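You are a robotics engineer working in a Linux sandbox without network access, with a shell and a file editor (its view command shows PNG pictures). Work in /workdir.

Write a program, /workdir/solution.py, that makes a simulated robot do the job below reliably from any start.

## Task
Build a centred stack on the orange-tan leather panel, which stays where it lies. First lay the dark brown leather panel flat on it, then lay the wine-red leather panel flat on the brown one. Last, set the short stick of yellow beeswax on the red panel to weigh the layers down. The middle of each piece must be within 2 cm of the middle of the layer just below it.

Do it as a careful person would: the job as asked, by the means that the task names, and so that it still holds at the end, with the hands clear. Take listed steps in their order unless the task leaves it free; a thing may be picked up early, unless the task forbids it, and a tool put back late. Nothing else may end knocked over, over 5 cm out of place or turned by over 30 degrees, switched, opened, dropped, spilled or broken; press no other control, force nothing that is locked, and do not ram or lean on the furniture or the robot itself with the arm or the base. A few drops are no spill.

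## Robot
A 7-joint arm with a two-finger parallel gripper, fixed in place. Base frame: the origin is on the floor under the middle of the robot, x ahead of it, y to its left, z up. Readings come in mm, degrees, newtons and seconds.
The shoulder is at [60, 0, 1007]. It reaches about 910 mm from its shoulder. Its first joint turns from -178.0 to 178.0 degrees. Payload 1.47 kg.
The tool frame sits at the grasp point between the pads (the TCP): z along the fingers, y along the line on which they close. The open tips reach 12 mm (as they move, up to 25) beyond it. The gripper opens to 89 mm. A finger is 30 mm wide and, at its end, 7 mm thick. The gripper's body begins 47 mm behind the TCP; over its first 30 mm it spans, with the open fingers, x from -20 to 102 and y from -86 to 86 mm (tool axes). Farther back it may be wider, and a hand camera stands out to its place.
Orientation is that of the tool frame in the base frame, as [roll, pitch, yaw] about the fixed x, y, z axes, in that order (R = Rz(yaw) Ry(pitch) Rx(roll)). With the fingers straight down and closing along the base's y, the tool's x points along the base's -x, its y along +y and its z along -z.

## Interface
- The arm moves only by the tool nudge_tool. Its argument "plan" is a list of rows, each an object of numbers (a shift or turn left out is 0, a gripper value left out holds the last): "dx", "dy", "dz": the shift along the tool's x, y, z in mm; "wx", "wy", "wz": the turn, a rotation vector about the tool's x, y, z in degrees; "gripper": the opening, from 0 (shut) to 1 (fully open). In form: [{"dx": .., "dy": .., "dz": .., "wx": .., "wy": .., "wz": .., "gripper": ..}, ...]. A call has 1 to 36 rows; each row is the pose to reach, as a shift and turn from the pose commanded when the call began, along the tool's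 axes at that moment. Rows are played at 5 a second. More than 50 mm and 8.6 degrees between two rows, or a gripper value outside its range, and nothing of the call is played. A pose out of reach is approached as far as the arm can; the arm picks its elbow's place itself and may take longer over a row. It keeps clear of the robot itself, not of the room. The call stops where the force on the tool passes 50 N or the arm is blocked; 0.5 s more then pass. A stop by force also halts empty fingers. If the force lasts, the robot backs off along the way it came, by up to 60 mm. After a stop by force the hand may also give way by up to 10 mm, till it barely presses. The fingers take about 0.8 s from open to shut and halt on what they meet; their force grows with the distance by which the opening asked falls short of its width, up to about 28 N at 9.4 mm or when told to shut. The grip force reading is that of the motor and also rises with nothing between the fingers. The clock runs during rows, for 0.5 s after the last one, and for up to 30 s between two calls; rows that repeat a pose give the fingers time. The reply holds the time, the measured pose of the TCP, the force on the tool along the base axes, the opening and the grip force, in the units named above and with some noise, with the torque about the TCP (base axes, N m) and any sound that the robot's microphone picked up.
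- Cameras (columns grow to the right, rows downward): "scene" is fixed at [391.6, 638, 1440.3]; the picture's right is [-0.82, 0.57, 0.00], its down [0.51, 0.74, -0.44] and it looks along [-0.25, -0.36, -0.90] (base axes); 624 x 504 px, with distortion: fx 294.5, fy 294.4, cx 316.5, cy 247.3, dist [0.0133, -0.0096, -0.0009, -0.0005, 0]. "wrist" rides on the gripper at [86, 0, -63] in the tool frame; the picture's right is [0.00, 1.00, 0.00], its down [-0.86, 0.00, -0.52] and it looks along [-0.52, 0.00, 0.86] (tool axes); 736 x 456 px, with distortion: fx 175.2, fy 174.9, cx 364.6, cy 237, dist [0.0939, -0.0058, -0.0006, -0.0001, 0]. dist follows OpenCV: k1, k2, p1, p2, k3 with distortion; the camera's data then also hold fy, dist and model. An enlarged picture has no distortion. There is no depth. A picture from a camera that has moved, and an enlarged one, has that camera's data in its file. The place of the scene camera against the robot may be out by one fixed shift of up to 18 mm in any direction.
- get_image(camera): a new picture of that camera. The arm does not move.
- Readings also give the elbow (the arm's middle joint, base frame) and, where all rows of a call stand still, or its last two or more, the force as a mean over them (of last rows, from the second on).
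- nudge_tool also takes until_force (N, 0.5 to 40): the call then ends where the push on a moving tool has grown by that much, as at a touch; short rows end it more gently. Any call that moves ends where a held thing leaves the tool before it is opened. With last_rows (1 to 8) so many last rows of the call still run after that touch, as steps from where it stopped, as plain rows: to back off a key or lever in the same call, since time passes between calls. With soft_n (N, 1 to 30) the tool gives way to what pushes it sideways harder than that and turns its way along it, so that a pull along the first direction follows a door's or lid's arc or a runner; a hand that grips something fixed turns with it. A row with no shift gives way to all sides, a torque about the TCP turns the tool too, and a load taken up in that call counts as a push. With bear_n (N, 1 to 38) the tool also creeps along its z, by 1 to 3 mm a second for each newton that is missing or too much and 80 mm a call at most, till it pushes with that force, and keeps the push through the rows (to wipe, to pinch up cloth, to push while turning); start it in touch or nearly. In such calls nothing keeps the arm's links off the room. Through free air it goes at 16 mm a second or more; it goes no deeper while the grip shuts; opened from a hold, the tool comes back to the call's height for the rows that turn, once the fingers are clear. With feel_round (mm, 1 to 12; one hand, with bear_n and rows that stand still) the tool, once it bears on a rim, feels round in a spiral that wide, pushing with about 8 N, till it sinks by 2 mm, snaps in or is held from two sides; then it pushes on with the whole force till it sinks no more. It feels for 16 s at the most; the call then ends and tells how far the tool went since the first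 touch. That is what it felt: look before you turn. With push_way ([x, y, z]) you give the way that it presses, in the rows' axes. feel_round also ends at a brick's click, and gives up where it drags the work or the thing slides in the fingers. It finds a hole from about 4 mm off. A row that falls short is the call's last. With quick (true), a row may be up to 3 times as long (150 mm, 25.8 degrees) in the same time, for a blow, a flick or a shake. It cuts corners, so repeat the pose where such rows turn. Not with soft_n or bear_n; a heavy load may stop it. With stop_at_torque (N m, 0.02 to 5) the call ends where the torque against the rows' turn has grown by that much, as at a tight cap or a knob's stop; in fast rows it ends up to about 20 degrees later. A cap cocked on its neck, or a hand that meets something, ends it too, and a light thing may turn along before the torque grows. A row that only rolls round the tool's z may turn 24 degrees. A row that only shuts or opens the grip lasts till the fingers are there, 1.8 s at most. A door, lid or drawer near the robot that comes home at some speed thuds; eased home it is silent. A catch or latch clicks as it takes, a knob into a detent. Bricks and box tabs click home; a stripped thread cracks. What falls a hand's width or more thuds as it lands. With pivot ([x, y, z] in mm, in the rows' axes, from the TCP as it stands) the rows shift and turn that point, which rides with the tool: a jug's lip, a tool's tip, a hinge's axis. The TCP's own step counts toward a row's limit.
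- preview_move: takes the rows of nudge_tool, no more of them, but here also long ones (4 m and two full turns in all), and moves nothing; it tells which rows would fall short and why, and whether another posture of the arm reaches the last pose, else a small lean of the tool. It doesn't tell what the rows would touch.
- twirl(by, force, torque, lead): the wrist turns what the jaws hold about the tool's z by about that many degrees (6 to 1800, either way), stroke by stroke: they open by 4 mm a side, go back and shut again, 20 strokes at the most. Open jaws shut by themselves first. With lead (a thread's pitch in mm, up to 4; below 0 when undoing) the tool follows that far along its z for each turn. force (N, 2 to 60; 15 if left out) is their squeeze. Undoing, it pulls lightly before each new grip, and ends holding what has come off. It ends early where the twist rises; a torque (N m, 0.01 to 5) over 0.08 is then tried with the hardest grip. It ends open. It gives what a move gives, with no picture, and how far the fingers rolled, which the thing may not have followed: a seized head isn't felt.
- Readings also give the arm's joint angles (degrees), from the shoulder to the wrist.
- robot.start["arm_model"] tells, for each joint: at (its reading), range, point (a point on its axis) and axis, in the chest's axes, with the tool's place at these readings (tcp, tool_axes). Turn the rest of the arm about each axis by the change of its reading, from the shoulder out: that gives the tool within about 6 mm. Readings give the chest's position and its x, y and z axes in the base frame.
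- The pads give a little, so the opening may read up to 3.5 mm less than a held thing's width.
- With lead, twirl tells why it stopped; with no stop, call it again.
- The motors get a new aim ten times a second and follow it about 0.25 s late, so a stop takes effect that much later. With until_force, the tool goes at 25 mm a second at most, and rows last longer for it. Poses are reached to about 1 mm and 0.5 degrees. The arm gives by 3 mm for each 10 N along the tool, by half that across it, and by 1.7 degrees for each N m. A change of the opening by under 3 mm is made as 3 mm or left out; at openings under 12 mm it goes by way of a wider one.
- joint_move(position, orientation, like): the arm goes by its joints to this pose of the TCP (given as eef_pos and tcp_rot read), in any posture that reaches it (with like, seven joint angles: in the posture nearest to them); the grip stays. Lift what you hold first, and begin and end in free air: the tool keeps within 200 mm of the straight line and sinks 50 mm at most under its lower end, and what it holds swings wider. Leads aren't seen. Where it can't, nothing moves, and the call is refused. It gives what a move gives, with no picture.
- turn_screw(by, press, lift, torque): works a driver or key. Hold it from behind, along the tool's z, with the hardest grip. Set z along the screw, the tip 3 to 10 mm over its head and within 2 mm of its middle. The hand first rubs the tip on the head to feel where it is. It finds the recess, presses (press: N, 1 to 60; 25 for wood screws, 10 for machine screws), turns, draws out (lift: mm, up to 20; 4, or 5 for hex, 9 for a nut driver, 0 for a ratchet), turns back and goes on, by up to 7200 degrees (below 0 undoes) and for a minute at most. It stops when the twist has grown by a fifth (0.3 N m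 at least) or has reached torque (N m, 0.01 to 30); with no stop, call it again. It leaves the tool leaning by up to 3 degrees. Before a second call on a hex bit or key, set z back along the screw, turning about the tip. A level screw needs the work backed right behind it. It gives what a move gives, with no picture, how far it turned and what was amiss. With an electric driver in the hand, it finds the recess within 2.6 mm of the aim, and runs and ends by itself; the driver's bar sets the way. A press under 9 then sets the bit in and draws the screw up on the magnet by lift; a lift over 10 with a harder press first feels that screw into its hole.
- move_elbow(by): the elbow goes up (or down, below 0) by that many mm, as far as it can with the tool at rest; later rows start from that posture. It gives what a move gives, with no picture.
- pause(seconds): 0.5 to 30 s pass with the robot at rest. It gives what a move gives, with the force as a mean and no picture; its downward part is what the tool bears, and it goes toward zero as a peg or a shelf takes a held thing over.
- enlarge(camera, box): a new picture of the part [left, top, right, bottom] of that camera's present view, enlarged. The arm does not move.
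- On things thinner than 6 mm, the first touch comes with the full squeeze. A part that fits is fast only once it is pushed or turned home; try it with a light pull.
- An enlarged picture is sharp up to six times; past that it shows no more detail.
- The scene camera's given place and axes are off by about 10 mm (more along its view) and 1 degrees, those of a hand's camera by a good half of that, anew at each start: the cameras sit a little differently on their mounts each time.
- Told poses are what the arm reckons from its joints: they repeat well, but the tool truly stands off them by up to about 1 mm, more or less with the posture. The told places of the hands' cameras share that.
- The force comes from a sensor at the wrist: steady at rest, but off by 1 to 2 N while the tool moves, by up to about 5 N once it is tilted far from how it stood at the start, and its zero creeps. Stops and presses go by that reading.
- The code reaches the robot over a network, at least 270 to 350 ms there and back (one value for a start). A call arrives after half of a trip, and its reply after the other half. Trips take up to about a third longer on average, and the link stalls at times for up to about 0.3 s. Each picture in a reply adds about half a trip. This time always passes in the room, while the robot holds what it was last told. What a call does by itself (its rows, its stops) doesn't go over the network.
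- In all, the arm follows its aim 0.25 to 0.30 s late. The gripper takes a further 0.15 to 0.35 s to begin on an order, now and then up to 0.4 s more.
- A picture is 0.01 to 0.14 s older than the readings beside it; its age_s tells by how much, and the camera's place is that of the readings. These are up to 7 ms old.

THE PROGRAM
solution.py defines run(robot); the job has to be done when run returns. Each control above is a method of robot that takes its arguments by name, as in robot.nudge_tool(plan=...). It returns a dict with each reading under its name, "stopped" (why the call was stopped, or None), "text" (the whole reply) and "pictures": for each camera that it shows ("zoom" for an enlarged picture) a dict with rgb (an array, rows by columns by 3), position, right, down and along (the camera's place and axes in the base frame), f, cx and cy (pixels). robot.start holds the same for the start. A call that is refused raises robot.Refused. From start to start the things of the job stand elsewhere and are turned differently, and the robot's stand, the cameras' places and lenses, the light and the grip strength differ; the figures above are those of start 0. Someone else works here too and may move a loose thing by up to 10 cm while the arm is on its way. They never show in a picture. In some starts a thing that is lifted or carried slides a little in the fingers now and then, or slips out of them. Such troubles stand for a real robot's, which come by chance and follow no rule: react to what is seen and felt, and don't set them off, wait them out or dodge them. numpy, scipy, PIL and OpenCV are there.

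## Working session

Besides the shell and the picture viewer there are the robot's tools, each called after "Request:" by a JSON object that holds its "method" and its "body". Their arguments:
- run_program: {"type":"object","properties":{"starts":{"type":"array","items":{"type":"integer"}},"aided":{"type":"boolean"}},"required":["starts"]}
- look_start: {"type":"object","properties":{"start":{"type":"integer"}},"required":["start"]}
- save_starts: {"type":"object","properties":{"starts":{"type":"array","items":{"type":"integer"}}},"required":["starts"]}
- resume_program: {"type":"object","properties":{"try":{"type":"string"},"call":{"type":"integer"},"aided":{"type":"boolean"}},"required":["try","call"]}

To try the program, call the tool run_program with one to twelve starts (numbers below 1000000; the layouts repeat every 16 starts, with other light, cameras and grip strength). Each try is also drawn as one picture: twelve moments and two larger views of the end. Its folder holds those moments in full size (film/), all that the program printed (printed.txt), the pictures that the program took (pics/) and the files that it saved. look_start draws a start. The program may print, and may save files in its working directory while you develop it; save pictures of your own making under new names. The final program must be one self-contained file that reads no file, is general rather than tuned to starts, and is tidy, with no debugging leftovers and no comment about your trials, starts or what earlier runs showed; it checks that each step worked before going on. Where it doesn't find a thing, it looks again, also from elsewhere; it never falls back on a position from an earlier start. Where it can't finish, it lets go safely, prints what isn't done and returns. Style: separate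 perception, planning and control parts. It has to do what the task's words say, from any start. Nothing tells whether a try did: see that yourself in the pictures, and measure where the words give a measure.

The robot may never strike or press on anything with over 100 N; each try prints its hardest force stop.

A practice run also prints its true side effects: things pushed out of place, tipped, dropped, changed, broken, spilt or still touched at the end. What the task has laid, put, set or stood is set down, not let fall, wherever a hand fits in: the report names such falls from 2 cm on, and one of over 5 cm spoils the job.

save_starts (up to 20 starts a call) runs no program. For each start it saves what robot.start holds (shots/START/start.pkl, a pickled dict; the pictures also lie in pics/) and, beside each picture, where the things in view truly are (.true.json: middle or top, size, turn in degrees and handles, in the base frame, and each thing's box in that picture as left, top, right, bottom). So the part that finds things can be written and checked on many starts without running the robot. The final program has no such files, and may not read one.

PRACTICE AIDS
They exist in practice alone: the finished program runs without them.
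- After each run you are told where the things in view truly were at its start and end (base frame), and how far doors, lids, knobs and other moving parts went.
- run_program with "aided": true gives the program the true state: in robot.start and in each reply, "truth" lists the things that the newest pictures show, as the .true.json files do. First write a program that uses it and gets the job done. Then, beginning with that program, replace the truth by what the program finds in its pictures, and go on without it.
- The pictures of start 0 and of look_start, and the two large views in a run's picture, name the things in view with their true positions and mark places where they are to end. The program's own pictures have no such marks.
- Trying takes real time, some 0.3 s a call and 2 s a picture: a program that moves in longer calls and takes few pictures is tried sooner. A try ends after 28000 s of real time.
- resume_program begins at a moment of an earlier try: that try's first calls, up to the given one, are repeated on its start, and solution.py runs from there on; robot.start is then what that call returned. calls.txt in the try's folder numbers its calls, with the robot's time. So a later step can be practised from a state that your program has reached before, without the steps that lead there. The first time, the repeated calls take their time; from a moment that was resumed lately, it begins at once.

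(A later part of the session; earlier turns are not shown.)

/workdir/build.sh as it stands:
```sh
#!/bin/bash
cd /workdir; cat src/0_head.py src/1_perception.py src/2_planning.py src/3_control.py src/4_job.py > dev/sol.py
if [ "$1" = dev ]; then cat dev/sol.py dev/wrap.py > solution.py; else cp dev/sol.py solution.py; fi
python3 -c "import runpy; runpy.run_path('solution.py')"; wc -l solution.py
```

Request:
{"method": "run_program", "body": {"starts": [1200,1201,1202,1203,1204,1205,1206,1207], "aided": false}}

```text
start 1200: the program ran to its end; ended at 148 s after 72 calls; force stops 0; side effects: none; picture: runs/019_start1200/film.png
truly, at the start (base frame, mm): stiff leather panel middle [496.0, 363.0, 761.0], turned 176.0 degrees; stiff leather panel middle [607.0, 440.0, 761.0], turned -106.0 degrees; stiff leather panel middle [669.0, 235.0, 761.0], turned -175.0 degrees; beeswax block middle [382.0, 441.0, 770.0], turned -8.0 degrees; ink pad middle [415.0, -48.0, 768.0], turned 180.0 degrees; job card middle [532.0, 53.0, 761.0], turned -176.0 degrees; rubber stamp middle [580.0, -68.0, 799.0], turned -100.0 degrees; empty bobbin middle [500.0, 152.0, 766.0], turned -100.0 degrees; empty bobbin middle [550.0, 152.0, 766.0], turned -140.0 degrees; empty bobbin middle [600.0, 152.0, 766.0], turned 180.0 degrees; nail brush middle [385.0, 232.0, 777.0], turned -90.0 degrees; zip tape middle [725.0, 30.0, 763.0], turned to -0.0 degrees (shut 0.0, open 100.0); stiff leather panel middle [585.0, 282.0, 761.0], turned 178.0 degrees; zip tape middle [730.0, 95.0, 762.0], turned to -0.0 degrees (shut 0.0, open 100.0); zip tape middle [735.0, 153.0, 762.0], turned to 0.0 degrees (shut 0.0, open 100.0); zip tape middle [760.0, 50.0, 762.0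], turned to 0.0 degrees (shut 0.0, open 100.0)
truly, at the end (base frame, mm): stiff leather panel middle [608.0, 439.0, 764.0], turned 74.0 degrees; stiff leather panel middle [608.0, 440.0, 767.0], turned 74.0 degrees; beeswax block middle [608.0, 440.0, 779.0], turned -16.0 degrees; stiff leather panel middle [585.0, 282.0, 761.0], turned 178.0 degrees; zip tape middle [759.0, 391.0, 762.0], turned to 0.0 degrees (shut 0.0, open 100.0); zip tape middle [756.0, 330.0, 761.0], turned to 0.0 degrees (shut 0.0, open 100.0); zip tape middle [749.0, 271.0, 762.0], turned to -0.0 degrees (shut 0.0, open 100.0); felt dauber middle [385.0, 362.0, 787.0], turned 180.0 degrees; fine metal zip middle [789.0, 282.0, 764.0], turned -180.0 degrees; zip tape middle [807.0, 287.0, 762.0], turned to -0.0 degrees (shut 0.0, open 100.0); zip tape middle [840.0, 340.0, 762.0], turned to -0.5 degrees (shut 0.0, open 100.0); two-way coil zip middle [740.0, 213.0, 764.0], turned 180.0 degrees; zip tape middle [836.0, 285.0, 762.0], turned to 0.0 degrees (shut 0.0, open 100.0); zip tape middle [779.0, 222.0, 765.0], turned to -0.1 degrees (shut 0.0, open 100.0); empty bobbin middle [600.0, 152.0, 766.0], turned 180.0 degrees; ring-pull zip middle [801.0, 225.0, 763.0], turned 180.0 degrees
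truly, parts that move: zip tape turns from 0 (shut) to 100 (open) degrees: -0 at the start, -0 to -0 on the way, -0 at the end; zip tape turns from 0 (shut) to 100 (open) degrees: -0 at the start, -0 to -0 on the way, -0 at the end; zip tape turns from 0 (shut) to 100 (open) degrees: 0 at the start, 0 to 0 on the way, 0 at the end; zip tape turns from 0 (shut) to 100 (open) degrees: 0 at the start, 0 to 0 on the way, 0 at the end; zip tape turns from 0 (shut) to 100 (open) degrees: 0 at the start, 0 to 0 on the way, 0 at the end; zip tape turns from 0 (shut) to 100 (open) degrees: 0 at the start, 0 to 0 on the way, 0 at the end; zip tape turns from 0 (shut) to 100 (open) degrees: -0 at the start, -0 to -0 on the way, -0 at the end; zip tape turns from 0 (shut) to 100 (open) degrees: 0 at the start, 0 to 0 on the way, 0 at the end
The brown panel lies 1 mm off the middle of the orange panel.
The red panel lies 1 mm off the middle of the brown panel.
The beeswax lies 2 mm off the middle of the red panel.

start 1201: the program ran to its end; ended at 210 s after 115 calls; force stops 0; side effects: none; picture: runs/019_start1201/film.png
truly, at the start (base frame, mm): stiff leather panel middle [144.0, 556.0, 761.0], turned -139.0 degrees; stiff leather panel middle [245.0, 693.0, 761.0], turned -132.0 degrees; stiff leather panel middle [377.0, 559.0, 761.0], turned -130.0 degrees; beeswax block middle [30.0, 528.0, 770.0], turned -124.0 degrees; felt dauber middle [186.0, 359.0, 787.0], turned -135.0 degrees; stiff leather panel middle [384.0, 443.0, 761.0], turned -137.0 degrees; nail brush middle [278.0, 267.0, 777.0], turned -45.0 degrees; two-way coil zip middle [408.0, 638.0, 764.0], turned -135.0 degrees; zip tape middle [447.0, 593.0, 762.0], turned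 to 0.0 degrees (shut 0.0, open 100.0); zip tape middle [373.0, 686.0, 762.0], turned to -0.0 degrees (shut 0.0, open 100.0); empty bobbin middle [416.0, 291.0, 766.0], turned -55.0 degrees; empty bobbin middle [451.0, 327.0, 766.0], turned -95.0 degrees; zip tape middle [485.0, 548.0, 762.0], turned to -0.0 degrees (shut 0.0, open 100.0); zip slider middle [446.0, 634.0, 762.0], slid to 0.0 (shut 0.0, open 103.0); zip tape middle [452.0, 631.0, 761.0], turned to 0.0 degrees (shut 0.0, open 100.0); zip tape middle [336.0, 733.0, 761.0], turned to 0.0 degrees (shut 0.0, open 100.0)
truly, at the end (base frame, mm): stiff leather panel middle [252.0, 703.0, 764.0], turned -128.0 degrees; stiff leather panel middle [245.0, 693.0, 761.0], turned -132.0 degrees; stiff leather panel middle [270.0, 730.0, 767.0], turned -112.0 degrees; beeswax block middle [188.0, 633.0, 770.0], turned -52.0 degrees; zip pull middle [306.0, 768.0, 765.0], turned to -0.0 degrees (shut 0.0, open 165.0); zip tape middle [336.0, 733.0, 761.0], turned to 0.0 degrees (shut 0.0, open 100.0); zip slider middle [298.0, 776.0, 762.0], slid to -0.0 (shut 0.0, open 312.0); zip tape middle [295.0, 778.0, 762.0], turned to 0.0 degrees (shut 0.0, open 100.0); zip tape middle [373.0, 686.0, 762.0], turned to -0.0 degrees (shut 0.0, open 100.0); zip tape middle [349.0, 767.0, 763.0], turned to -0.0 degrees (shut 0.0, open 100.0); zip tape middle [302.0, 817.0, 764.0], turned to 0.0 degrees (shut 0.0, open 100.0); fine metal zip middle [393.0, 722.0, 764.0], turned -135.0 degrees; two-way coil zip middle [408.0, 638.0, 764.0], turned -135.0 degrees; zip tape middle [362.0, 785.0, 762.0], turned to 0.0 degrees (shut 0.0, open 100.0); zip tape middle [322.0, 831.0, 763.0], turned to -0.0 degrees (shut 0.0, open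 100.0); zip tape middle [403.0, 739.0, 762.0], turned to -0.0 degrees (shut 0.0, open 100.0)
truly, parts that move: zip tape turns from 0 (shut) to 100 (open) degrees: 0 at the start, 0 to 0 on the way, 0 at the end; zip tape turns from 0 (shut) to 100 (open) degrees: -0 at the start, -0 to -0 on the way, -0 at the end; zip tape turns from 0 (shut) to 100 (open) degrees: -0 at the start, -0 to -0 on the way, -0 at the end; zip slider slides from 0 (shut) to 103 (open) mm: 0 at the start, 0 to 0 on the way, 0 at the end; zip tape turns from 0 (shut) to 100 (open) degrees: 0 at the start, 0 to 0 on the way, 0 at the end; zip tape turns from 0 (shut) to 100 (open) degrees: 0 at the start, 0 to 0 on the way, 0 at the end; zip pull turns from 0 (shut) to 165 (open) degrees: -0 at the start, -0 to -0 on the way, -0 at the end; zip slider slides from 0 (shut) to 312 (open) mm: -0 at the start, -0 to -0 on the way, -0 at the end
Stopped: the red panel can't be gripped where it lies.
Not done: laying the brown panel, the red panel, the beeswax.

start 1202: the program ran to its end; ended at 152 s after 72 calls; force stops 0; side effects: none; picture: runs/019_start1202/film.png
truly, at the start (base frame, mm): stiff leather panel middle [186.0, 500.0, 761.0], turned -139.0 degrees; stiff leather panel middle [158.0, 747.0, 761.0], turned 117.0 degrees; stiff leather panel middle [432.0, 510.0, 761.0], turned -130.0 degrees; beeswax block middle [39.0, 556.0, 770.0], turned -118.0 degrees; empty bobbin middle [353.0, 354.0, 766.0], turned -55.0 degrees; job card middle [447.0, 306.0, 761.0], turned -131.0 degrees; empty bobbin middle [389.0, 389.0, 766.0], turned -95.0 degrees; ink pad middle [435.0, 152.0, 768.0], turned -135.0 degrees; empty bobbin middle [424.0,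 424.0, 766.0], turned -135.0 degrees; nail brush middle [216.0, 329.0, 777.0], turned -45.0 degrees; rubber stamp middle [566.0, 255.0, 799.0], turned -55.0 degrees; stiff leather panel middle [322.0, 506.0, 761.0], turned -137.0 degrees; zip tape middle [491.0, 534.0, 763.0], turned to -0.0 degrees (shut 0.0, open 100.0); lower zip slider middle [493.0, 534.0, 762.0], slid to -0.0 (shut 0.0, open 344.0); felt dauber middle [124.0, 421.0, 787.0], turned -135.0 degrees; zip tape middle [449.0, 584.0, 762.0], turned to -0.0 degrees (shut 0.0, open 100.0)
truly, at the end (base frame, mm): stiff leather panel middle [158.0, 747.0, 761.0], turned 117.0 degrees; stiff leather panel middle [157.0, 746.0, 767.0], turned -63.0 degrees; beeswax block middle [158.0, 746.0, 779.0], turned -123.0 degrees; zip tape middle [260.0, 813.0, 762.0], turned to 0.0 degrees (shut 0.0, open 100.0); zip pull middle [270.0, 803.0, 765.0], turned to -0.0 degrees (shut 0.0, open 165.0); zip slider middle [262.0, 811.0, 762.0], slid to -0.0 (shut 0.0, open 312.0); zip tape middle [300.0, 768.0, 761.0], turned to 0.0 degrees (shut 0.0, open 100.0); zip tape middle [266.0, 852.0, 764.0], turned to 0.0 degrees (shut 0.0, open 100.0); zip tape middle [313.0, 803.0, 763.0], turned to -0.0 degrees (shut 0.0, open 100.0); zip pull middle [268.0, 883.0, 765.0], turned to -0.0 degrees (shut 0.0, open 165.0); zip slider middle [275.0, 875.0, 762.0], slid to -0.0 (shut 0.0, open 364.0); zip tape middle [286.0, 866.0, 763.0], turned to -0.0 degrees (shut 0.0, open 100.0); zip tape middle [326.0, 820.0, 762.0], turned to 0.0 degrees (shut 0.0, open 100.0); zip tape middle [337.0, 721.0, 762.0], turned to -0.0 degrees (shut 0.0, open 100.0); zip tape middle [293.0, 883.0, 761.0], turned to -0.0 degrees (shut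 0.0, open 100.0); zip slider middle [279.0, 898.0, 762.0], slid to 0.0 (shut 0.0, open 403.0)
truly, parts that move: zip tape turns from 0 (shut) to 100 (open) degrees: -0 at the start, -0 to -0 on the way, -0 at the end; lower zip slider slides from 0 (shut) to 344 (open) mm: -0 at the start, -0 to -0 on the way, -0 at the end; zip tape turns from 0 (shut) to 100 (open) degrees: -0 at the start, -0 to -0 on the way, -0 at the end; zip tape turns from 0 (shut) to 100 (open) degrees: -0 at the start, -0 to -0 on the way, -0 at the end; zip tape turns from 0 (shut) to 100 (open) degrees: 0 at the start, 0 to 0 on the way, 0 at the end; zip pull turns from 0 (shut) to 165 (open) degrees: -0 at the start, -0 to -0 on the way, -0 at the end; zip tape turns from 0 (shut) to 100 (open) degrees: 0 at the start, 0 to 0 on the way, 0 at the end; zip tape turns from 0 (shut) to 100 (open) degrees: -0.1 at the start, -0.1 to -0.1 on the way, -0.1 at the end
The brown panel lies 1 mm off the middle of the orange panel.
The red panel lies 0 mm off the middle of the brown panel.
The beeswax lies 1 mm off the middle of the red panel.

start 1203: the program ran to its end; ended at 143 s after 73 calls; force stops 0; side effects: none; picture: runs/019_start1203/film.png
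truly, at the start (base frame, mm): stiff leather panel middle [112.0, 485.0, 761.0], turned -139.0 degrees; stiff leather panel middle [214.0, 571.0, 761.0], turned -11.0 degrees; stiff leather panel middle [267.0, 325.0, 761.0], turned -130.0 degrees; beeswax block middle [-5.0, 445.0, 770.0], turned -174.0 degrees; empty bobbin middle [372.0, 265.0, 766.0], turned -55.0 degrees; nail brush middle [234.0, 240.0, 777.0], turned -45.0 degrees; empty bobbin middle [407.0, 300.0, 766.0], turned -95.0 degrees; stiff leather panel middle [340.0, 417.0, 761.0], turned -137.0 degrees; empty bobbin middle [443.0, 335.0, 766.0], turned -135.0 degrees; felt dauber middle [142.0, 332.0, 787.0], turned -135.0 degrees; job card middle [465.0, 217.0, 761.0], turned -131.0 degrees; zip tape middle [485.0, 478.0, 762.0], turned to -0.0 degrees (shut 0.0, open 100.0); zip tape middle [526.0, 428.0, 763.0], turned to -0.0 degrees (shut 0.0, open 100.0); zip tape middle [447.0, 522.0, 762.0], turned to 0.0 degrees (shut 0.0, open 100.0); two-way coil zip middle [408.0, 568.0, 764.0], turned -135.0 degrees; gold-toothed zip middle [491.0, 517.0, 762.0], turned -135.0 degrees
truly, at the end (base frame, mm): stiff leather panel middle [214.0, 571.0, 761.0], turned -11.0 degrees; stiff leather panel middle [214.0, 570.0, 767.0], turned 170.0 degrees; beeswax block middle [214.0, 570.0, 779.0], turned -100.0 degrees; zip pull middle [305.0, 697.0, 765.0], turned to -0.0 degrees (shut 0.0, open 165.0); zip tape middle [336.0, 662.0, 761.0], turned to 0.0 degrees (shut 0.0, open 100.0); zip slider middle [298.0, 705.0, 762.0], slid to -0.0 (shut 0.0, open 312.0); zip tape middle [295.0, 707.0, 762.0], turned to 0.0 degrees (shut 0.0, open 100.0); zip tape middle [373.0, 615.0, 762.0], turned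 to -0.0 degrees (shut 0.0, open 100.0); zip tape middle [349.0, 697.0, 763.0], turned to -0.0 degrees (shut 0.0, open 100.0); zip tape middle [301.0, 746.0, 764.0], turned to 0.0 degrees (shut 0.0, open 100.0); fine metal zip middle [393.0, 652.0, 764.0], turned -135.0 degrees; two-way coil zip middle [408.0, 568.0, 764.0], turned -135.0 degrees; zip tape middle [361.0, 714.0, 762.0], turned to 0.0 degrees (shut 0.0, open 100.0); stiff leather panel middle [340.0, 417.0, 761.0], turned -137.0 degrees; zip tape middle [403.0, 668.0, 762.0], turned to -0.0 degrees (shut 0.0, open 100.0); zip tape middle [322.0, 760.0, 763.0], turned to -0.0 degrees (shut 0.0, open 100.0)
truly, parts that move: zip tape turns from 0 (shut) to 100 (open) degrees: -0 at the start, -0 to -0 on the way, -0 at the end; zip tape turns from 0 (shut) to 100 (open) degrees: -0 at the start, -0 to -0 on the way, -0 at the end; zip tape turns from 0 (shut) to 100 (open) degrees: 0 at the start, 0 to 0 on the way, 0 at the end; zip tape turns from 0 (shut) to 100 (open) degrees: 0 at the start, 0 to 0 on the way, 0 at the end; zip pull turns from 0 (shut) to 165 (open) degrees: -0 at the start, -0 to -0 on the way, -0 at the end; zip slider slides from 0 (shut) to 312 (open) mm: -0 at the start, -0 to -0 on the way, -0 at the end; zip tape turns from 0 (shut) to 100 (open) degrees: 0 at the start, 0 to 0 on the way, 0 at the end; zip tape turns from 0 (shut) to 100 (open) degrees: -0 at the start, -0 to -0 on the way, -0 at the end
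The brown panel lies 1 mm off the middle of the orange panel.
The red panel lies 0 mm off the middle of the brown panel.
The beeswax lies 1 mm off the middle of the red panel.

start 1204: the program ran to its end; ended at 165 s after 83 calls; force stops 0; side effects: none; picture: runs/019_start1204/film.png
truly, at the start (base frame, mm): stiff leather panel middle [207.0, 770.0, 761.0], turned -139.0 degrees; stiff leather panel middle [307.0, 669.0, 761.0], turned 75.0 degrees; stiff leather panel middle [254.0, 530.0, 761.0], turned -130.0 degrees; beeswax block middle [105.0, 587.0, 770.0], turned -177.0 degrees; felt dauber middle [204.0, 412.0, 787.0], turned -135.0 degrees; nail brush middle [296.0, 320.0, 777.0], turned -45.0 degrees; stiff leather panel middle [402.0, 496.0, 761.0], turned -137.0 degrees; empty bobbin middle [433.0, 344.0, 766.0], turned -55.0 degrees
truly, at the end (base frame, mm): stiff leather panel middle [305.0, 671.0, 764.0], turned 75.0 degrees; stiff leather panel middle [307.0, 668.0, 761.0], turned 75.0 degrees; stiff leather panel middle [307.0, 672.0, 767.0], turned -103.0 degrees; beeswax block middle [306.0, 673.0, 779.0], turned 166.0 degrees; zip tape middle [408.0, 721.0, 762.0], turned to -0.0 degrees (shut 0.0, open 100.0); zip tape middle [371.0, 768.0, 761.0], turned to 0.0 degrees (shut 0.0, open 100.0); two-way coil zip middle [443.0, 674.0, 764.0], turned -135.0 degrees; zip pull middle [341.0, 803.0, 765.0], turned to -0.0 degrees (shut 0.0, open 165.0); zip slider middle [333.0, 811.0, 762.0], slid to -0.0 (shut 0.0, open 312.0); zip tape middle [330.0, 813.0, 762.0], turned to 0.0 degrees (shut 0.0, open 100.0); fine metal zip middle [428.0, 758.0, 764.0], turned -135.0 degrees; zip tape middle [384.0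, 803.0, 763.0], turned to -0.0 degrees (shut 0.0, open 100.0); zip pull middle [466.0, 709.0, 768.0], turned to -0.0 degrees (shut 0.0, open 165.0); zip tape middle [464.0, 708.0, 765.0], turned to -0.1 degrees (shut 0.0, open 100.0); zip slider middle [470.0, 704.0, 765.0], slid to 0.0 (shut 0.0, open 176.0); zip pull middle [476.0, 675.0, 765.0], turned to -0.0 degrees (shut 0.0, open 165.0)
truly, parts that move: zip pull turns from 0 (shut) to 165 (open) degrees: -0 at the start, -0 to -0 on the way, -0 at the end; zip slider slides from 0 (shut) to 312 (open) mm: -0 at the start, -0 to -0 on the way, -0 at the end; zip tape turns from 0 (shut) to 100 (open) degrees: 0 at the start, 0 to 0 on the way, 0 at the end; zip tape turns from 0 (shut) to 100 (open) degrees: 0 at the start, 0 to 0 on the way, 0 at the end; zip tape turns from 0 (shut) to 100 (open) degrees: -0 at the start, -0 to -0 on the way, -0 at the end; zip tape turns from 0 (shut) to 100 (open) degrees: -0 at the start, -0 to -0 on the way, -0 at the end; zip tape turns from 0 (shut) to 100 (open) degrees: 0 at the start, 0 to 0 on the way, 0 at the end; zip tape turns from 0 (shut) to 100 (open) degrees: 0 at the start, 0 to 0 on the way, 0 at the end
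The brown panel lies 1 mm off the middle of the orange panel.
The red panel lies 2 mm off the middle of the brown panel.
The beeswax lies 1 mm off the middle of the red panel.

start 1205: the program ran to its end; ended at 144 s after 72 calls; force stops 0; side effects: none; picture: runs/019_start1205/film.png
truly, at the start (base frame, mm): stiff leather panel middle [525.0, 219.0, 761.0], turned 176.0 degrees; stiff leather panel middle [464.0, 364.0, 761.0], turned 80.0 degrees; stiff leather panel middle [438.0, 98.0, 761.0], turned -175.0 degrees; beeswax block middle [311.0, 406.0, 770.0], turned -78.0 degrees; felt dauber middle [335.0, 162.0, 787.0], turned 180.0 degrees
truly, at the end (base frame, mm): stiff leather panel middle [464.0, 364.0, 764.0], turned 81.0 degrees; stiff leather panel middle [464.0, 364.0, 761.0], turned 80.0 degrees; stiff leather panel middle [465.0, 363.0, 767.0], turned -99.0 degrees; beeswax block middle [466.0, 364.0, 779.0], turned -9.0 degrees; felt dauber middle [335.0, 162.0, 787.0], turned 180.0 degrees; zip pull middle [709.0, 376.0, 765.0], turned to -0.0 degrees (shut 0.0, open 165.0); zip tape middle [706.0, 330.0, 761.0], turned to 0.0 degrees (shut 0.0, open 100.0); zip slider middle [709.0, 388.0, 762.0], slid to -0.0 (shut 0.0, open 312.0); zip tape middle [709.0, 391.0, 762.0], turned to 0.0 degrees (shut 0.0, open 100.0); zip tape middle [699.0, 271.0, 762.0], turned to -0.0 degrees (shut 0.0, open 100.0); two-way coil zip middle [690.0, 213.0, 764.0], turned 180.0 degrees; zip tape middle [739.0, 346.0, 763.0], turned to -0.0 degrees (shut 0.0, open 100.0); zip tape middle [741.0, 414.0, 764.0], turned to 0.0 degrees (shut 0.0, open 100.0); fine metal zip middle [739.0, 282.0, 764.0], turned -180.0 degrees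; stiff leather panel middle [535.0, 82.0, 761.0], turned 178.0 degrees; zip tape middle [761.0, 349.0, 762.0], turned to 0.0 degrees (shut 0.0, open 100.0)
truly, parts that move: zip tape turns from 0 (shut) to 100 (open) degrees: -0 at the start, -0 to -0 on the way, -0 at the end; zip tape turns from 0 (shut) to 100 (open) degrees: 0 at the start, 0 to 0 on the way, 0 at the end; zip pull turns from 0 (shut) to 165 (open) degrees: -0 at the start, -0 to -0 on the way, -0 at the end; zip tape turns from 0 (shut) to 100 (open) degrees: 0 at the start, 0 to 0 on the way, 0 at the end; zip slider slides from 0 (shut) to 312 (open) mm: -0 at the start, -0 to -0 on the way, -0 at the end; zip tape turns from 0 (shut) to 100 (open) degrees: 0 at the start, 0 to 0 on the way, 0 at the end; zip slider slides from 0 (shut) to 103 (open) mm: 0 at the start, 0 to 0 on the way, 0 at the end; zip pull turns from 0 (shut) to 165 (open) degrees: -0 at the start, -0 to -0 on the way, -0 at the end
The brown panel lies 0 mm off the middle of the orange panel.
The red panel lies 2 mm off the middle of the brown panel.
The beeswax lies 2 mm off the middle of the red panel.

start 1206: the program ran to its end; ended at 141 s after 72 calls; force stops 0; side effects: none; picture: runs/019_start1206/film.png
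truly, at the start (base frame, mm): stiff leather panel middle [162.0, 627.0, 761.0], turned -139.0 degrees; stiff leather panel middle [280.0, 710.0, 761.0], turned -153.0 degrees; stiff leather panel middle [295.0, 433.0, 761.0], turned -130.0 degrees; beeswax block middle [164.0, 484.0, 770.0], turned 43.0 degrees; felt dauber middle [189.0, 426.0, 787.0], turned -135.0 degrees; nail brush middle [281.0, 334.0, 777.0], turned -45.0 degrees; stiff leather panel middle [387.0, 511.0, 761.0], turned -137.0 degrees; empty bobbin middle [419.0, 359.0, 766.0], turned -55.0 degrees; empty bobbin middle [455.0, 394.0, 766.0], turned -95.0 degrees; empty bobbin middle [490.0, 429.0, 766.0], turned -135.0 degrees; zip tape middle [443.0, 686.0, 762.0], turned to -0.0 degrees (shut 0.0, open 100.0); two-way coil zip middle [479.0, 639.0, 764.0], turned -135.0 degrees; zip tape middle [406.0, 733.0, 761.0], turned to 0.0 degrees (shut 0.0, open 100.0); zip pull middle [376.0, 768.0, 765.0], turned to -0.0 degrees (shut 0.0, open 165.0); zip tape middle [518.0, 593.0, 762.0], turned to 0.0 degrees (shut 0.0, open 100.0); zip slider middle [368.0, 776.0, 762.0], slid to -0.0 (shut 0.0, open 312.0)
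truly, at the end (base frame, mm): stiff leather panel middle [280.0, 709.0, 764.0], turned -153.0 degrees; stiff leather panel middle [280.0, 710.0, 761.0], turned -153.0 degrees; stiff leather panel middle [281.0, 709.0, 767.0], turned -153.0 degrees; beeswax block middle [281.0, 712.0, 779.0], turned 87.0 degrees; zip pull middle [376.0, 768.0, 765.0], turned to -0.0 degrees (shut 0.0, open 165.0); zip tape middle [366.0, 778.0, 762.0], turned to 0.0 degrees (shut 0.0, open 100.0); zip slider middle [368.0, 776.0, 762.0], slid to -0.0 (shut 0.0, open 312.0); zip tape middle [406.0, 733.0, 761.0], turned to 0.0 degrees (shut 0.0, open 100.0); zip tape middle [372.0, 817.0, 764.0], turned to 0.0 degrees (shut 0.0, open 100.0); zip tape middle [419.0, 767.0, 763.0], turned to -0.0 degrees (shut 0.0, open 100.0); zip pull middle [374.0, 848.0, 765.0], turned to -0.0 degrees (shut 0.0, open 165.0); zip slider middle [381.0, 840.0, 762.0], slid to -0.0 (shut 0.0, open 364.0); zip tape middle [392.0, 831.0, 763.0], turned to -0.0 degrees (shut 0.0, open 100.0); zip tape middle [432.0, 785.0, 762.0], turned to 0.0 degrees (shut 0.0, open 100.0); zip tape middle [443.0, 686.0, 762.0], turned to -0.0 degrees (shut 0.0, open 100.0); zip tape middle [399.0, 847.0, 761.0], turned to -0.0 degrees (shut 0.0, open 100.0)
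truly, parts that move: zip tape turns from 0 (shut) to 100 (open) degrees: -0 at the start, -0 to -0 on the way, -0 at the end; zip tape turns from 0 (shut) to 100 (open) degrees: 0 at the start, 0 to 0 on the way, 0 at the end; zip pull turns from 0 (shut) to 165 (open) degrees: -0 at the start, -0 to -0 on the way, -0 at the end; zip tape turns from 0 (shut) to 100 (open) degrees: 0 at the start, 0 to 0 on the way, 0 at the end; zip slider slides from 0 (shut) to 312 (open) mm: -0 at the start, -0 to -0 on the way, -0 at the end; zip tape turns from 0 (shut) to 100 (open) degrees: 0 at the start, 0 to 0 on the way, 0 at the end; zip tape turns from 0 (shut) to 100 (open) degrees: -0 at the start, -0 to -0 on the way, -0 at the end; zip tape turns from 0 (shut) to 100 (open) degrees: 0 at the start, 0 to 0 on the way, 0 at the end
The brown panel lies 1 mm off the middle of the orange panel.
The red panel lies 1 mm off the middle of the brown panel.
The beeswax lies 1 mm off the middle of the red panel.

start 1207: the program ran to its end; ended at 192 s after 97 calls; force stops 0; side effects: none; picture: runs/019_start1207/film.png
truly, at the start (base frame, mm): stiff leather panel middle [252.0, 617.0, 761.0], turned -139.0 degrees; stiff leather panel middle [314.0, 680.0, 761.0], turned 39.0 degrees; stiff leather panel middle [293.0, 421.0, 761.0], turned -130.0 degrees; beeswax block middle [88.0, 604.0, 770.0], turned 22.0 degrees; ink pad middle [482.0, 176.0, 768.0], turned -135.0 degrees; job card middle [493.0, 330.0, 761.0], turned -131.0 degrees; rubber stamp middle [613.0, 278.0, 799.0], turned -55.0 degrees; empty bobbin middle [401.0, 377.0, 766.0], turned -55.0 degrees; empty bobbin middle [436.0, 412.0, 766.0], turned -95.0 degrees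; nail brush middle [263.0, 352.0, 777.0], turned -45.0 degrees; empty bobbin middle [472.0, 448.0, 766.0], turned -135.0 degrees; stiff leather panel middle [369.0, 529.0, 761.0], turned -137.0 degrees; zip tape middle [562.0, 534.0, 763.0], turned to -0.0 degrees (shut 0.0, open 100.0); lower zip slider middle [563.0, 534.0, 762.0], slid to -0.0 (shut 0.0, open 344.0); felt dauber middle [171.0, 444.0, 787.0], turned -135.0 degrees
truly, at the end (base frame, mm): stiff leather panel middle [312.0, 680.0, 764.0], turned -142.0 degrees; stiff leather panel middle [314.0, 680.0, 761.0], turned 39.0 degrees; stiff leather panel middle [313.0, 681.0, 767.0], turned -142.0 degrees; beeswax block middle [314.0, 681.0, 779.0], turned 78.0 degrees; zip tape middle [371.0, 768.0, 761.0], turned to 0.0 degrees (shut 0.0, open 100.0); zip tape middle [408.0, 721.0, 762.0], turned to -0.0 degrees (shut 0.0, open 100.0); zip pull middle [341.0, 803.0, 765.0], turned to -0.0 degrees (shut 0.0, open 165.0); zip slider middle [333.0, 811.0, 762.0], slid to -0.0 (shut 0.0, open 312.0); zip tape middle [330.0, 813.0, 762.0], turned to 0.0 degrees (shut 0.0, open 100.0); fine metal zip middle [428.0, 758.0, 764.0], turned -135.0 degrees; zip tape middle [384.0, 803.0, 763.0], turned to -0.0 degrees (shut 0.0, open 100.0); two-way coil zip middle [443.0, 674.0, 764.0], turned -135.0 degrees; zip pull middle [466.0, 709.0, 768.0], turned to -0.0 degrees (shut 0.0, open 165.0); zip tape middle [464.0, 708.0, 765.0], turned to -0.1 degrees (shut 0.0, open 100.0); zip tape middle [438.0, 774.0, 762.0], turned to -0.0 degrees (shut 0.0, open 100.0); zip slider middle [470.0, 704.0, 765.0], slid to 0.0 (shut 0.0, open 176.0)
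truly, parts that move: zip tape turns from 0 (shut) to 100 (open) degrees: -0 at the start, -0 to -0 on the way, -0 at the end; lower zip slider slides from 0 (shut) to 344 (open) mm: -0 at the start, -0 to -0 on the way, -0 at the end; zip pull turns from 0 (shut) to 165 (open) degrees: -0 at the start, -0 to -0 on the way, -0 at the end; zip tape turns from 0 (shut) to 100 (open) degrees: 0 at the start, 0 to 0 on the way, 0 at the end; zip slider slides from 0 (shut) to 312 (open) mm: -0 at the start, -0 to -0 on the way, -0 at the end; zip tape turns from 0 (shut) to 100 (open) degrees: 0 at the start, 0 to 0 on the way, 0 at the end; zip tape turns from 0 (shut) to 100 (open) degrees: -0 at the start, -0 to -0 on the way, -0 at the end; zip tape turns from 0 (shut) to 100 (open) degrees: -0 at the start, -0 to -0 on the way, -0 at the end
The brown panel lies 1 mm off the middle of the orange panel.
The red panel lies 1 mm off the middle of the brown panel.
The beeswax lies 2 mm off the middle of the red panel.
```

View /workdir/runs/019_start1201/film.png

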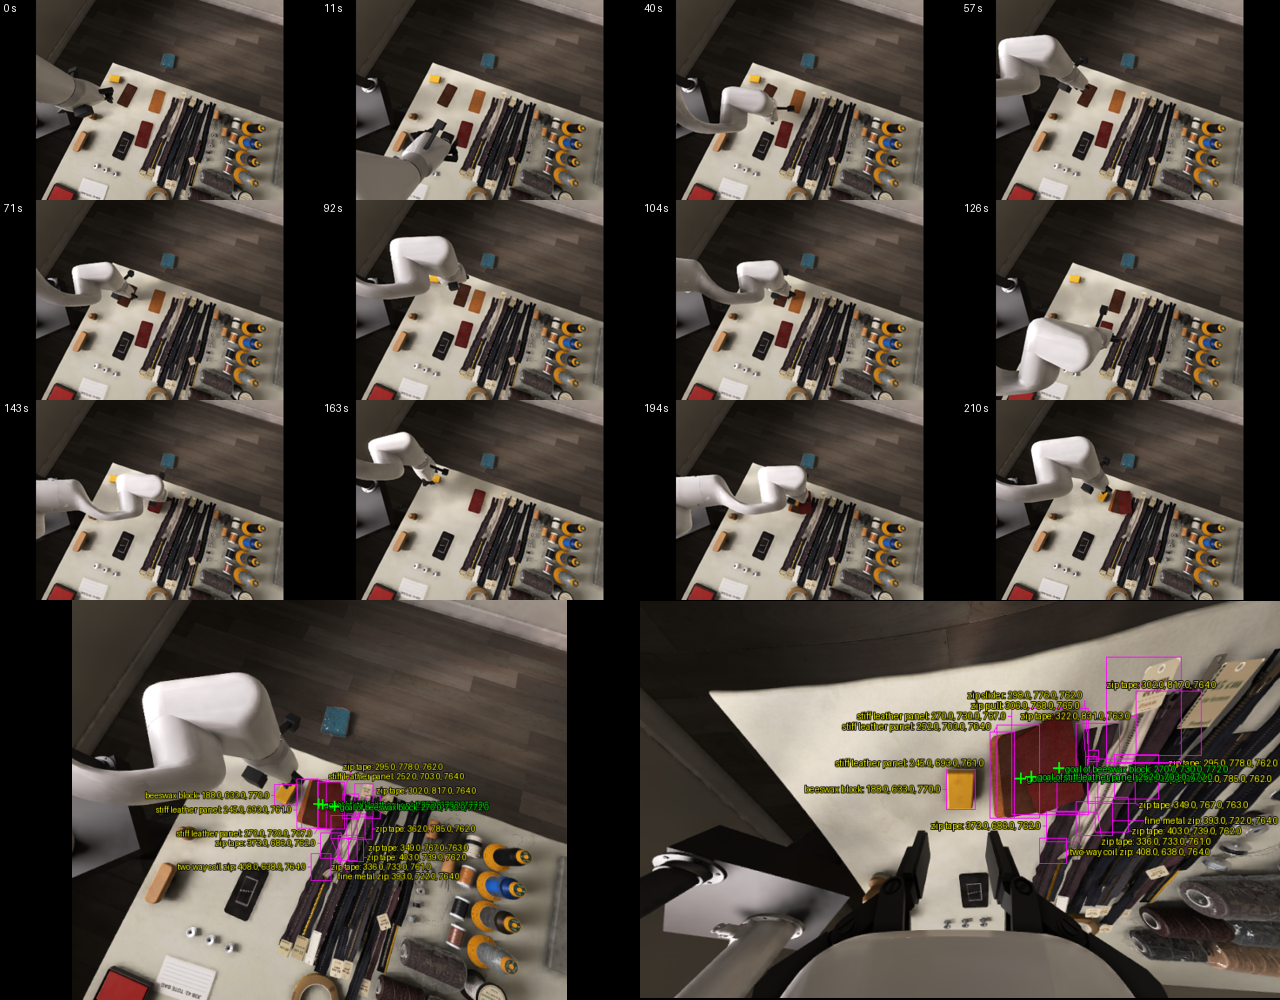

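```bash
cd /workdir && ls runs/019_start1201 runs/019_start1201/pics | head -60; sed -n '50,120p' runs/019_start1201/calls.txt | cut -c1-200
```

```text
runs/019_start1201:
calls.txt
film
film.png
pics
printed.txt
solution.py

runs/019_start1201/pics:
000_scene.json
000_scene.png
000_wrist.json
000_wrist.png
003_wrist.json
003_wrist.png
005_wrist.json
005_wrist.png
008_wrist.json
008_wrist.png
010_wrist.json
010_wrist.png
013_wrist.json
013_wrist.png
015_wrist.json
015_wrist.png
021_wrist.json
021_wrist.png
029_wrist.json
029_wrist.png
033_wrist.json
033_wrist.png
041_wrist.json
041_wrist.png
046_wrist.json
046_wrist.png
053_wrist.json
053_wrist.png
058_wrist.json
058_wrist.png
061_wrist.json
061_wrist.png
070_wrist.json
070_wrist.png
076_wrist.json
076_wrist.png
080_wrist.json
080_wrist.png
084_wrist.json
084_wrist.png
092_wrist.json
092_wrist.png
098_wrist.json
098_wrist.png
101_wrist.json
101_wrist.png
105_wrist.json
105_wrist.png
112_wrist.json
112_wrist.png
115_wrist.json
50 107.8 s nudge_tool
51 110.7 s nudge_tool
52 111.0 s preview_move
53 113.1 s nudge_tool
54 114.9 s nudge_tool
55 115.2 s get_image
56 117.9 s nudge_tool
57 119.2 s nudge_tool
58 120.5 s nudge_tool
59 122.5 s nudge_tool
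60 122.8 s get_image
61 126.2 s joint_move
62 127.5 s nudge_tool
63 127.8 s get_image
64 129.5 s nudge_tool
65 133.4 s nudge_tool
66 133.7 s get_image
67 136.3 s nudge_tool
68 137.7 s nudge_tool
69 139.8 s nudge_tool
70 140.2 s preview_move
71 143.2 s nudge_tool
72 144.6 s nudge_tool
73 144.9 s get_image
74 147.6 s nudge_tool
75 149.0 s nudge_tool
76 150.2 s nudge_tool
77 152.0 s nudge_tool
78 152.4 s get_image
79 156.2 s joint_move
80 158.0 s nudge_tool
81 158.3 s get_image
82 160.0 s nudge_tool
83 162.7 s nudge_tool
84 163.0 s get_image
85 165.2 s nudge_tool
86 169.1 s nudge_tool
87 169.5 s preview_move
88 172.0 s nudge_tool
89 173.6 s nudge_tool
90 173.9 s get_image
91 176.3 s joint_move
92 178.1 s nudge_tool
93 178.4 s get_image
94 180.2 s nudge_tool
95 182.9 s nudge_tool
96 183.2 s get_image
97 185.4 s nudge_tool
98 189.1 s nudge_tool
99 189.5 s preview_move
100 192.3 s nudge_tool
101 193.7 s nudge_tool
102 195.2 s nudge_tool
103 195.4 s get_image
104 196.3 s preview_move
105 198.1 s nudge_tool
106 198.4 s get_image
107 199.5 s preview_move
108 200.9 s nudge_tool
109 202.7 s nudge_tool
110 204.1 s nudge_tool
111 204.4 s get_image
112 206.2 s nudge_tool
113 207.4 s nudge_tool
114 209.3 s nudge_tool
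115 209.6 s get_image
```

```bash
cd /workdir && cp solution.py dev/final_v1.py && ./build.sh dev && python3 - <<'EOF'
import cv2,glob,numpy as np
fs=sorted(glob.glob('runs/019_start1201/pics/*_wrist.png'))[-9:]
print(fs)
ims=[cv2.imread(f)[20:400,150:590] for f in fs]
for im,f in zip(ims,fs): cv2.putText(im,f[-13:-10],(5,20),0,0.7,(0,255,0),2)
cv2.imwrite('pics/a.png',np.vstack([np.hstack(ims[i:i+3]) for i in (0,3,6)]))
EOF
```

```text
1435 solution.py
['runs/019_start1201/pics/101_wrist.png', 'runs/019_start1201/pics/105_wrist.png', 'runs/019_start1201/pics/112_wrist.png', 'runs/019_start1201/pics/115_wrist.png', 'runs/019_start1201/pics/119_wrist.png', 'runs/019_start1201/pics/127_wrist.png', 'runs/019_start1201/pics/130_wrist.png', 'runs/019_start1201/pics/136_wrist.png', 'runs/019_start1201/pics/140_wrist.png']
```

View /workdir/pics/a.png

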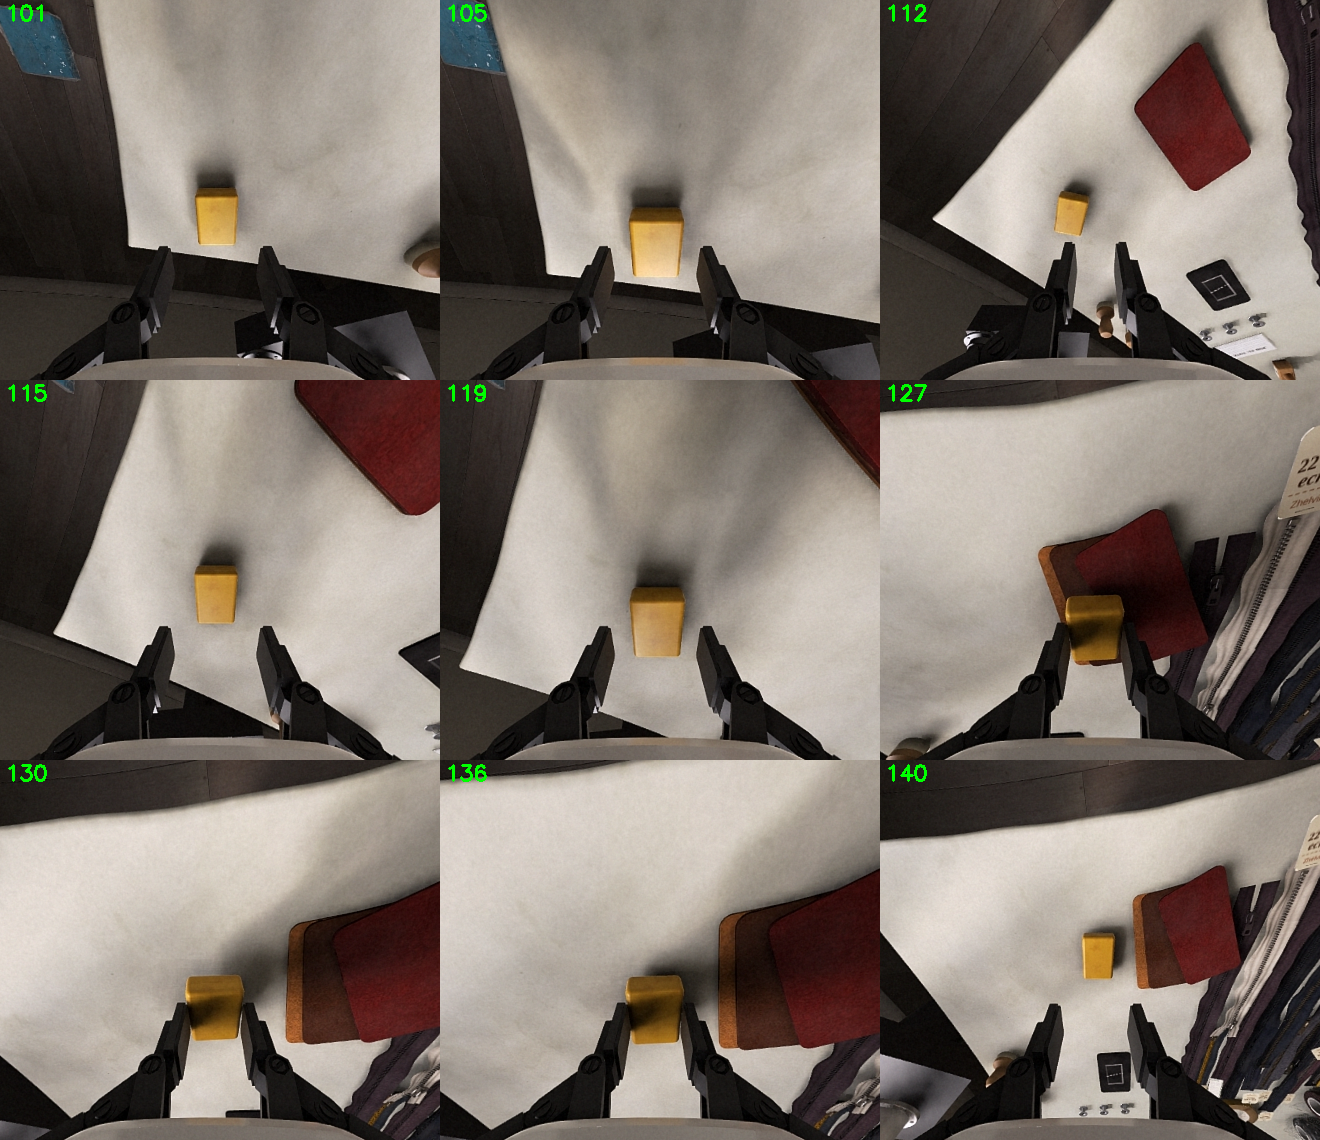

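Request:
{"method": "run_program", "body": {"starts": [1201], "aided": true}}

```text
start 1201: the program ran to its end; ended at 140 s after 72 calls; force stops 0; side effects: none; picture: runs/020_start1201/film.png
truly, at the start (base frame, mm): stiff leather panel middle [144.0, 556.0, 761.0], turned -139.0 degrees; stiff leather panel middle [245.0, 693.0, 761.0], turned -132.0 degrees; stiff leather panel middle [377.0, 559.0, 761.0], turned -130.0 degrees; beeswax block middle [30.0, 528.0, 770.0], turned -124.0 degrees; felt dauber middle [186.0, 359.0, 787.0], turned -135.0 degrees; stiff leather panel middle [384.0, 443.0, 761.0], turned -137.0 degrees; nail brush middle [278.0, 267.0, 777.0], turned -45.0 degrees; two-way coil zip middle [408.0, 638.0, 764.0], turned -135.0 degrees; zip tape middle [447.0, 593.0, 762.0], turned to 0.0 degrees (shut 0.0, open 100.0); zip tape middle [373.0, 686.0, 762.0], turned to -0.0 degrees (shut 0.0, open 100.0); empty bobbin middle [416.0, 291.0, 766.0], turned -55.0 degrees; empty bobbin middle [451.0, 327.0, 766.0], turned -95.0 degrees; zip tape middle [485.0, 548.0, 762.0], turned to -0.0 degrees (shut 0.0, open 100.0); zip slider middle [446.0, 634.0, 762.0], slid to 0.0 (shut 0.0, open 103.0); zip tape middle [452.0, 631.0, 761.0], turned to 0.0 degrees (shut 0.0, open 100.0); zip tape middle [336.0, 733.0, 761.0], turned to 0.0 degrees (shut 0.0, open 100.0)
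truly, at the end (base frame, mm): stiff leather panel middle [244.0, 693.0, 764.0], turned -132.0 degrees; stiff leather panel middle [244.0, 692.0, 767.0], turned -131.0 degrees; beeswax block middle [244.0, 692.0, 779.0], turned -52.0 degrees; zip pull middle [306.0, 768.0, 765.0], turned to -0.0 degrees (shut 0.0, open 165.0); zip tape middle [336.0, 733.0, 761.0], turned to 0.0 degrees (shut 0.0, open 100.0); zip slider middle [298.0, 776.0, 762.0], slid to -0.0 (shut 0.0, open 312.0); zip tape middle [295.0, 778.0, 762.0], turned to 0.0 degrees (shut 0.0, open 100.0); zip tape middle [373.0, 686.0, 762.0], turned to -0.0 degrees (shut 0.0, open 100.0); zip tape middle [349.0, 767.0, 763.0], turned to -0.0 degrees (shut 0.0, open 100.0); zip tape middle [302.0, 817.0, 764.0], turned to 0.0 degrees (shut 0.0, open 100.0); fine metal zip middle [393.0, 722.0, 764.0], turned -135.0 degrees; zip tape middle [362.0, 785.0, 762.0], turned to 0.0 degrees (shut 0.0, open 100.0); zip tape middle [322.0, 831.0, 763.0], turned to -0.0 degrees (shut 0.0, open 100.0); two-way coil zip middle [408.0, 638.0, 764.0], turned -135.0 degrees; zip tape middle [403.0, 739.0, 762.0], turned to -0.0 degrees (shut 0.0, open 100.0); zip slider middle [311.0, 839.0, 762.0], slid to -0.0 (shut 0.0, open 364.0)
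truly, parts that move: zip tape turns from 0 (shut) to 100 (open) degrees: 0 at the start, 0 to 0 on the way, 0 at the end; zip tape turns from 0 (shut) to 100 (open) degrees: -0 at the start, -0 to -0 on the way, -0 at the end; zip tape turns from 0 (shut) to 100 (open) degrees: -0 at the start, -0 to -0 on the way, -0 at the end; zip slider slides from 0 (shut) to 103 (open) mm: 0 at the start, 0 to 0 on the way, 0 at the end; zip tape turns from 0 (shut) to 100 (open) degrees: 0 at the start, 0 to 0 on the way, 0 at the end; zip tape turns from 0 (shut) to 100 (open) degrees: 0 at the start, 0 to 0 on the way, 0 at the end; zip pull turns from 0 (shut) to 165 (open) degrees: -0 at the start, -0 to -0 on the way, -0 at the end; zip slider slides from 0 (shut) to 312 (open) mm: -0 at the start, -0 to -0 on the way, -0 at the end
The brown panel lies 0 mm off the middle of the orange panel.
The red panel lies 1 mm off the middle of the brown panel.
The beeswax lies 1 mm off the middle of the red panel.
```

```bash
cd /workdir && cat > solution.py <<'EOF'
def show(r):
    print(r.get('t'), r.get('eef_pos'), r.get('tcp_rot'), r.get('width'), r.get('stopped'))
    print([(t['name'][:5],t['centre'],t['yaw'],t['tilt']) for t in r.get('truth') or [] if 'panel' in t['name'] or 'wax' in t['name']])
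def run(robot):
    print(robot.start['text'][:600])
    show(robot.get_image(camera='wrist'))
    show(robot.get_image(camera='scene'))
EOF
```

```text
(no output)
```

Request:
{"method": "resume_program", "body": {"try": "019_start1201", "call": 100, "aided": true}}

```text
start 1201: the program ran to its end; ended at 193 s after 2 calls; force stops 0; side effects: wax block is still touched; picture: runs/021_start1201/film.png
truly, at the start (base frame, mm): stiff leather panel middle [144.0, 556.0, 761.0], turned -139.0 degrees; stiff leather panel middle [245.0, 693.0, 761.0], turned -132.0 degrees; stiff leather panel middle [377.0, 559.0, 761.0], turned -130.0 degrees; beeswax block middle [30.0, 528.0, 770.0], turned -124.0 degrees; felt dauber middle [186.0, 359.0, 787.0], turned -135.0 degrees; stiff leather panel middle [384.0, 443.0, 761.0], turned -137.0 degrees; nail brush middle [278.0, 267.0, 777.0], turned -45.0 degrees; two-way coil zip middle [408.0, 638.0, 764.0], turned -135.0 degrees; zip tape middle [447.0, 593.0, 762.0], turned to 0.0 degrees (shut 0.0, open 100.0); zip tape middle [373.0, 686.0, 762.0], turned to -0.0 degrees (shut 0.0, open 100.0); empty bobbin middle [416.0, 291.0, 766.0], turned -55.0 degrees; empty bobbin middle [451.0, 327.0, 766.0], turned -95.0 degrees; zip tape middle [485.0, 548.0, 762.0], turned to -0.0 degrees (shut 0.0, open 100.0); zip slider middle [446.0, 634.0, 762.0], slid to 0.0 (shut 0.0, open 103.0); zip tape middle [452.0, 631.0, 761.0], turned to 0.0 degrees (shut 0.0, open 100.0); zip tape middle [336.0, 733.0, 761.0], turned to 0.0 degrees (shut 0.0, open 100.0)
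truly, at the end (base frame, mm): stiff leather panel middle [252.0, 703.0, 764.0], turned -128.0 degrees; stiff leather panel middle [245.0, 693.0, 761.0], turned -132.0 degrees; stiff leather panel middle [270.0, 731.0, 767.0], turned -112.0 degrees; beeswax block middle [243.0, 692.0, 785.0], turned -52.0 degrees; zip pull middle [306.0, 768.0, 765.0], turned to -0.0 degrees (shut 0.0, open 165.0); zip slider middle [298.0, 776.0, 762.0], slid to -0.0 (shut 0.0, open 312.0); zip tape middle [295.0, 778.0, 762.0], turned to 0.0 degrees (shut 0.0, open 100.0); zip tape middle [336.0, 733.0, 761.0], turned to 0.0 degrees (shut 0.0, open 100.0); zip tape middle [349.0, 767.0, 763.0], turned to -0.0 degrees (shut 0.0, open 100.0); zip tape middle [373.0, 686.0, 762.0], turned to -0.0 degrees (shut 0.0, open 100.0); zip tape middle [302.0, 817.0, 764.0], turned to 0.0 degrees (shut 0.0, open 100.0); fine metal zip middle [393.0, 722.0, 764.0], turned -135.0 degrees; zip tape middle [362.0, 785.0, 762.0], turned to 0.0 degrees (shut 0.0, open 100.0); zip tape middle [322.0, 831.0, 763.0], turned to -0.0 degrees (shut 0.0, open 100.0); zip slider middle [311.0, 839.0, 762.0], slid to -0.0 (shut 0.0, open 364.0); zip pull middle [304.0, 848.0, 765.0], turned to -0.0 degrees (shut 0.0, open 165.0)
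truly, parts that move: zip tape turns from 0 (shut) to 100 (open) degrees: 0 at the start, 0 to 0 on the way, 0 at the end; zip tape turns from 0 (shut) to 100 (open) degrees: -0 at the start, -0 to -0 on the way, -0 at the end; zip tape turns from 0 (shut) to 100 (open) degrees: -0 at the start, -0 to -0 on the way, -0 at the end; zip slider slides from 0 (shut) to 103 (open) mm: 0 at the start, 0 to 0 on the way, 0 at the end; zip tape turns from 0 (shut) to 100 (open) degrees: 0 at the start, 0 to 0 on the way, 0 at the end; zip tape turns from 0 (shut) to 100 (open) degrees: 0 at the start, 0 to 0 on the way, 0 at the end; zip pull turns from 0 (shut) to 165 (open) degrees: -0 at the start, -0 to -0 on the way, -0 at the end; zip slider slides from 0 (shut) to 312 (open) mm: -0 at the start, -0 to -0 on the way, -0 at the end
t: 192.3
eef_pos: [244.0, 692.1, 818.7]
tcp_rot: [179.8, 0.0, 128.6]
wrist_force: [-0.1, -0.3, 1.4]
torque: [0.0, -0.01, 0.0]
width: 40.0
grip_force: 25.7
joint angles: [71.6, 66.2, 10.0, 39.0, -9.5, 75.2, -50.5]
elbow: [142.9, 276.9, 1078.0]
joints allow a turn about the tool's z of: [240.0, -130.0]
chest position: [-0.0, 0.0, 1007.0]
chest axes: [[1.0, 0.0, 0.0], [0.0, 1.0, 0.0], [0.0, 0.0, 1.0]]
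None None None None None
[('stiff', [252.0, 703.0, 764.0], -128.0, 0), ('stiff', [245.0, 693.0, 761.0], -132.0, 0), ('stiff', [270.0, 731.0, 767.0], -112.0, 0), ('beesw', [243.0, 692.0, 785.0], -52.0, 16)]
None None None None None
[('stiff', [252.0, 703.0, 764.0], -128.0, 0), ('stiff', [245.0, 693.0, 761.0], -132.0, 0), ('stiff', [270.0, 731.0, 767.0], -112.0, 0), ('beesw', [243.0, 692.0, 785.0], -52.0, 16)]
```

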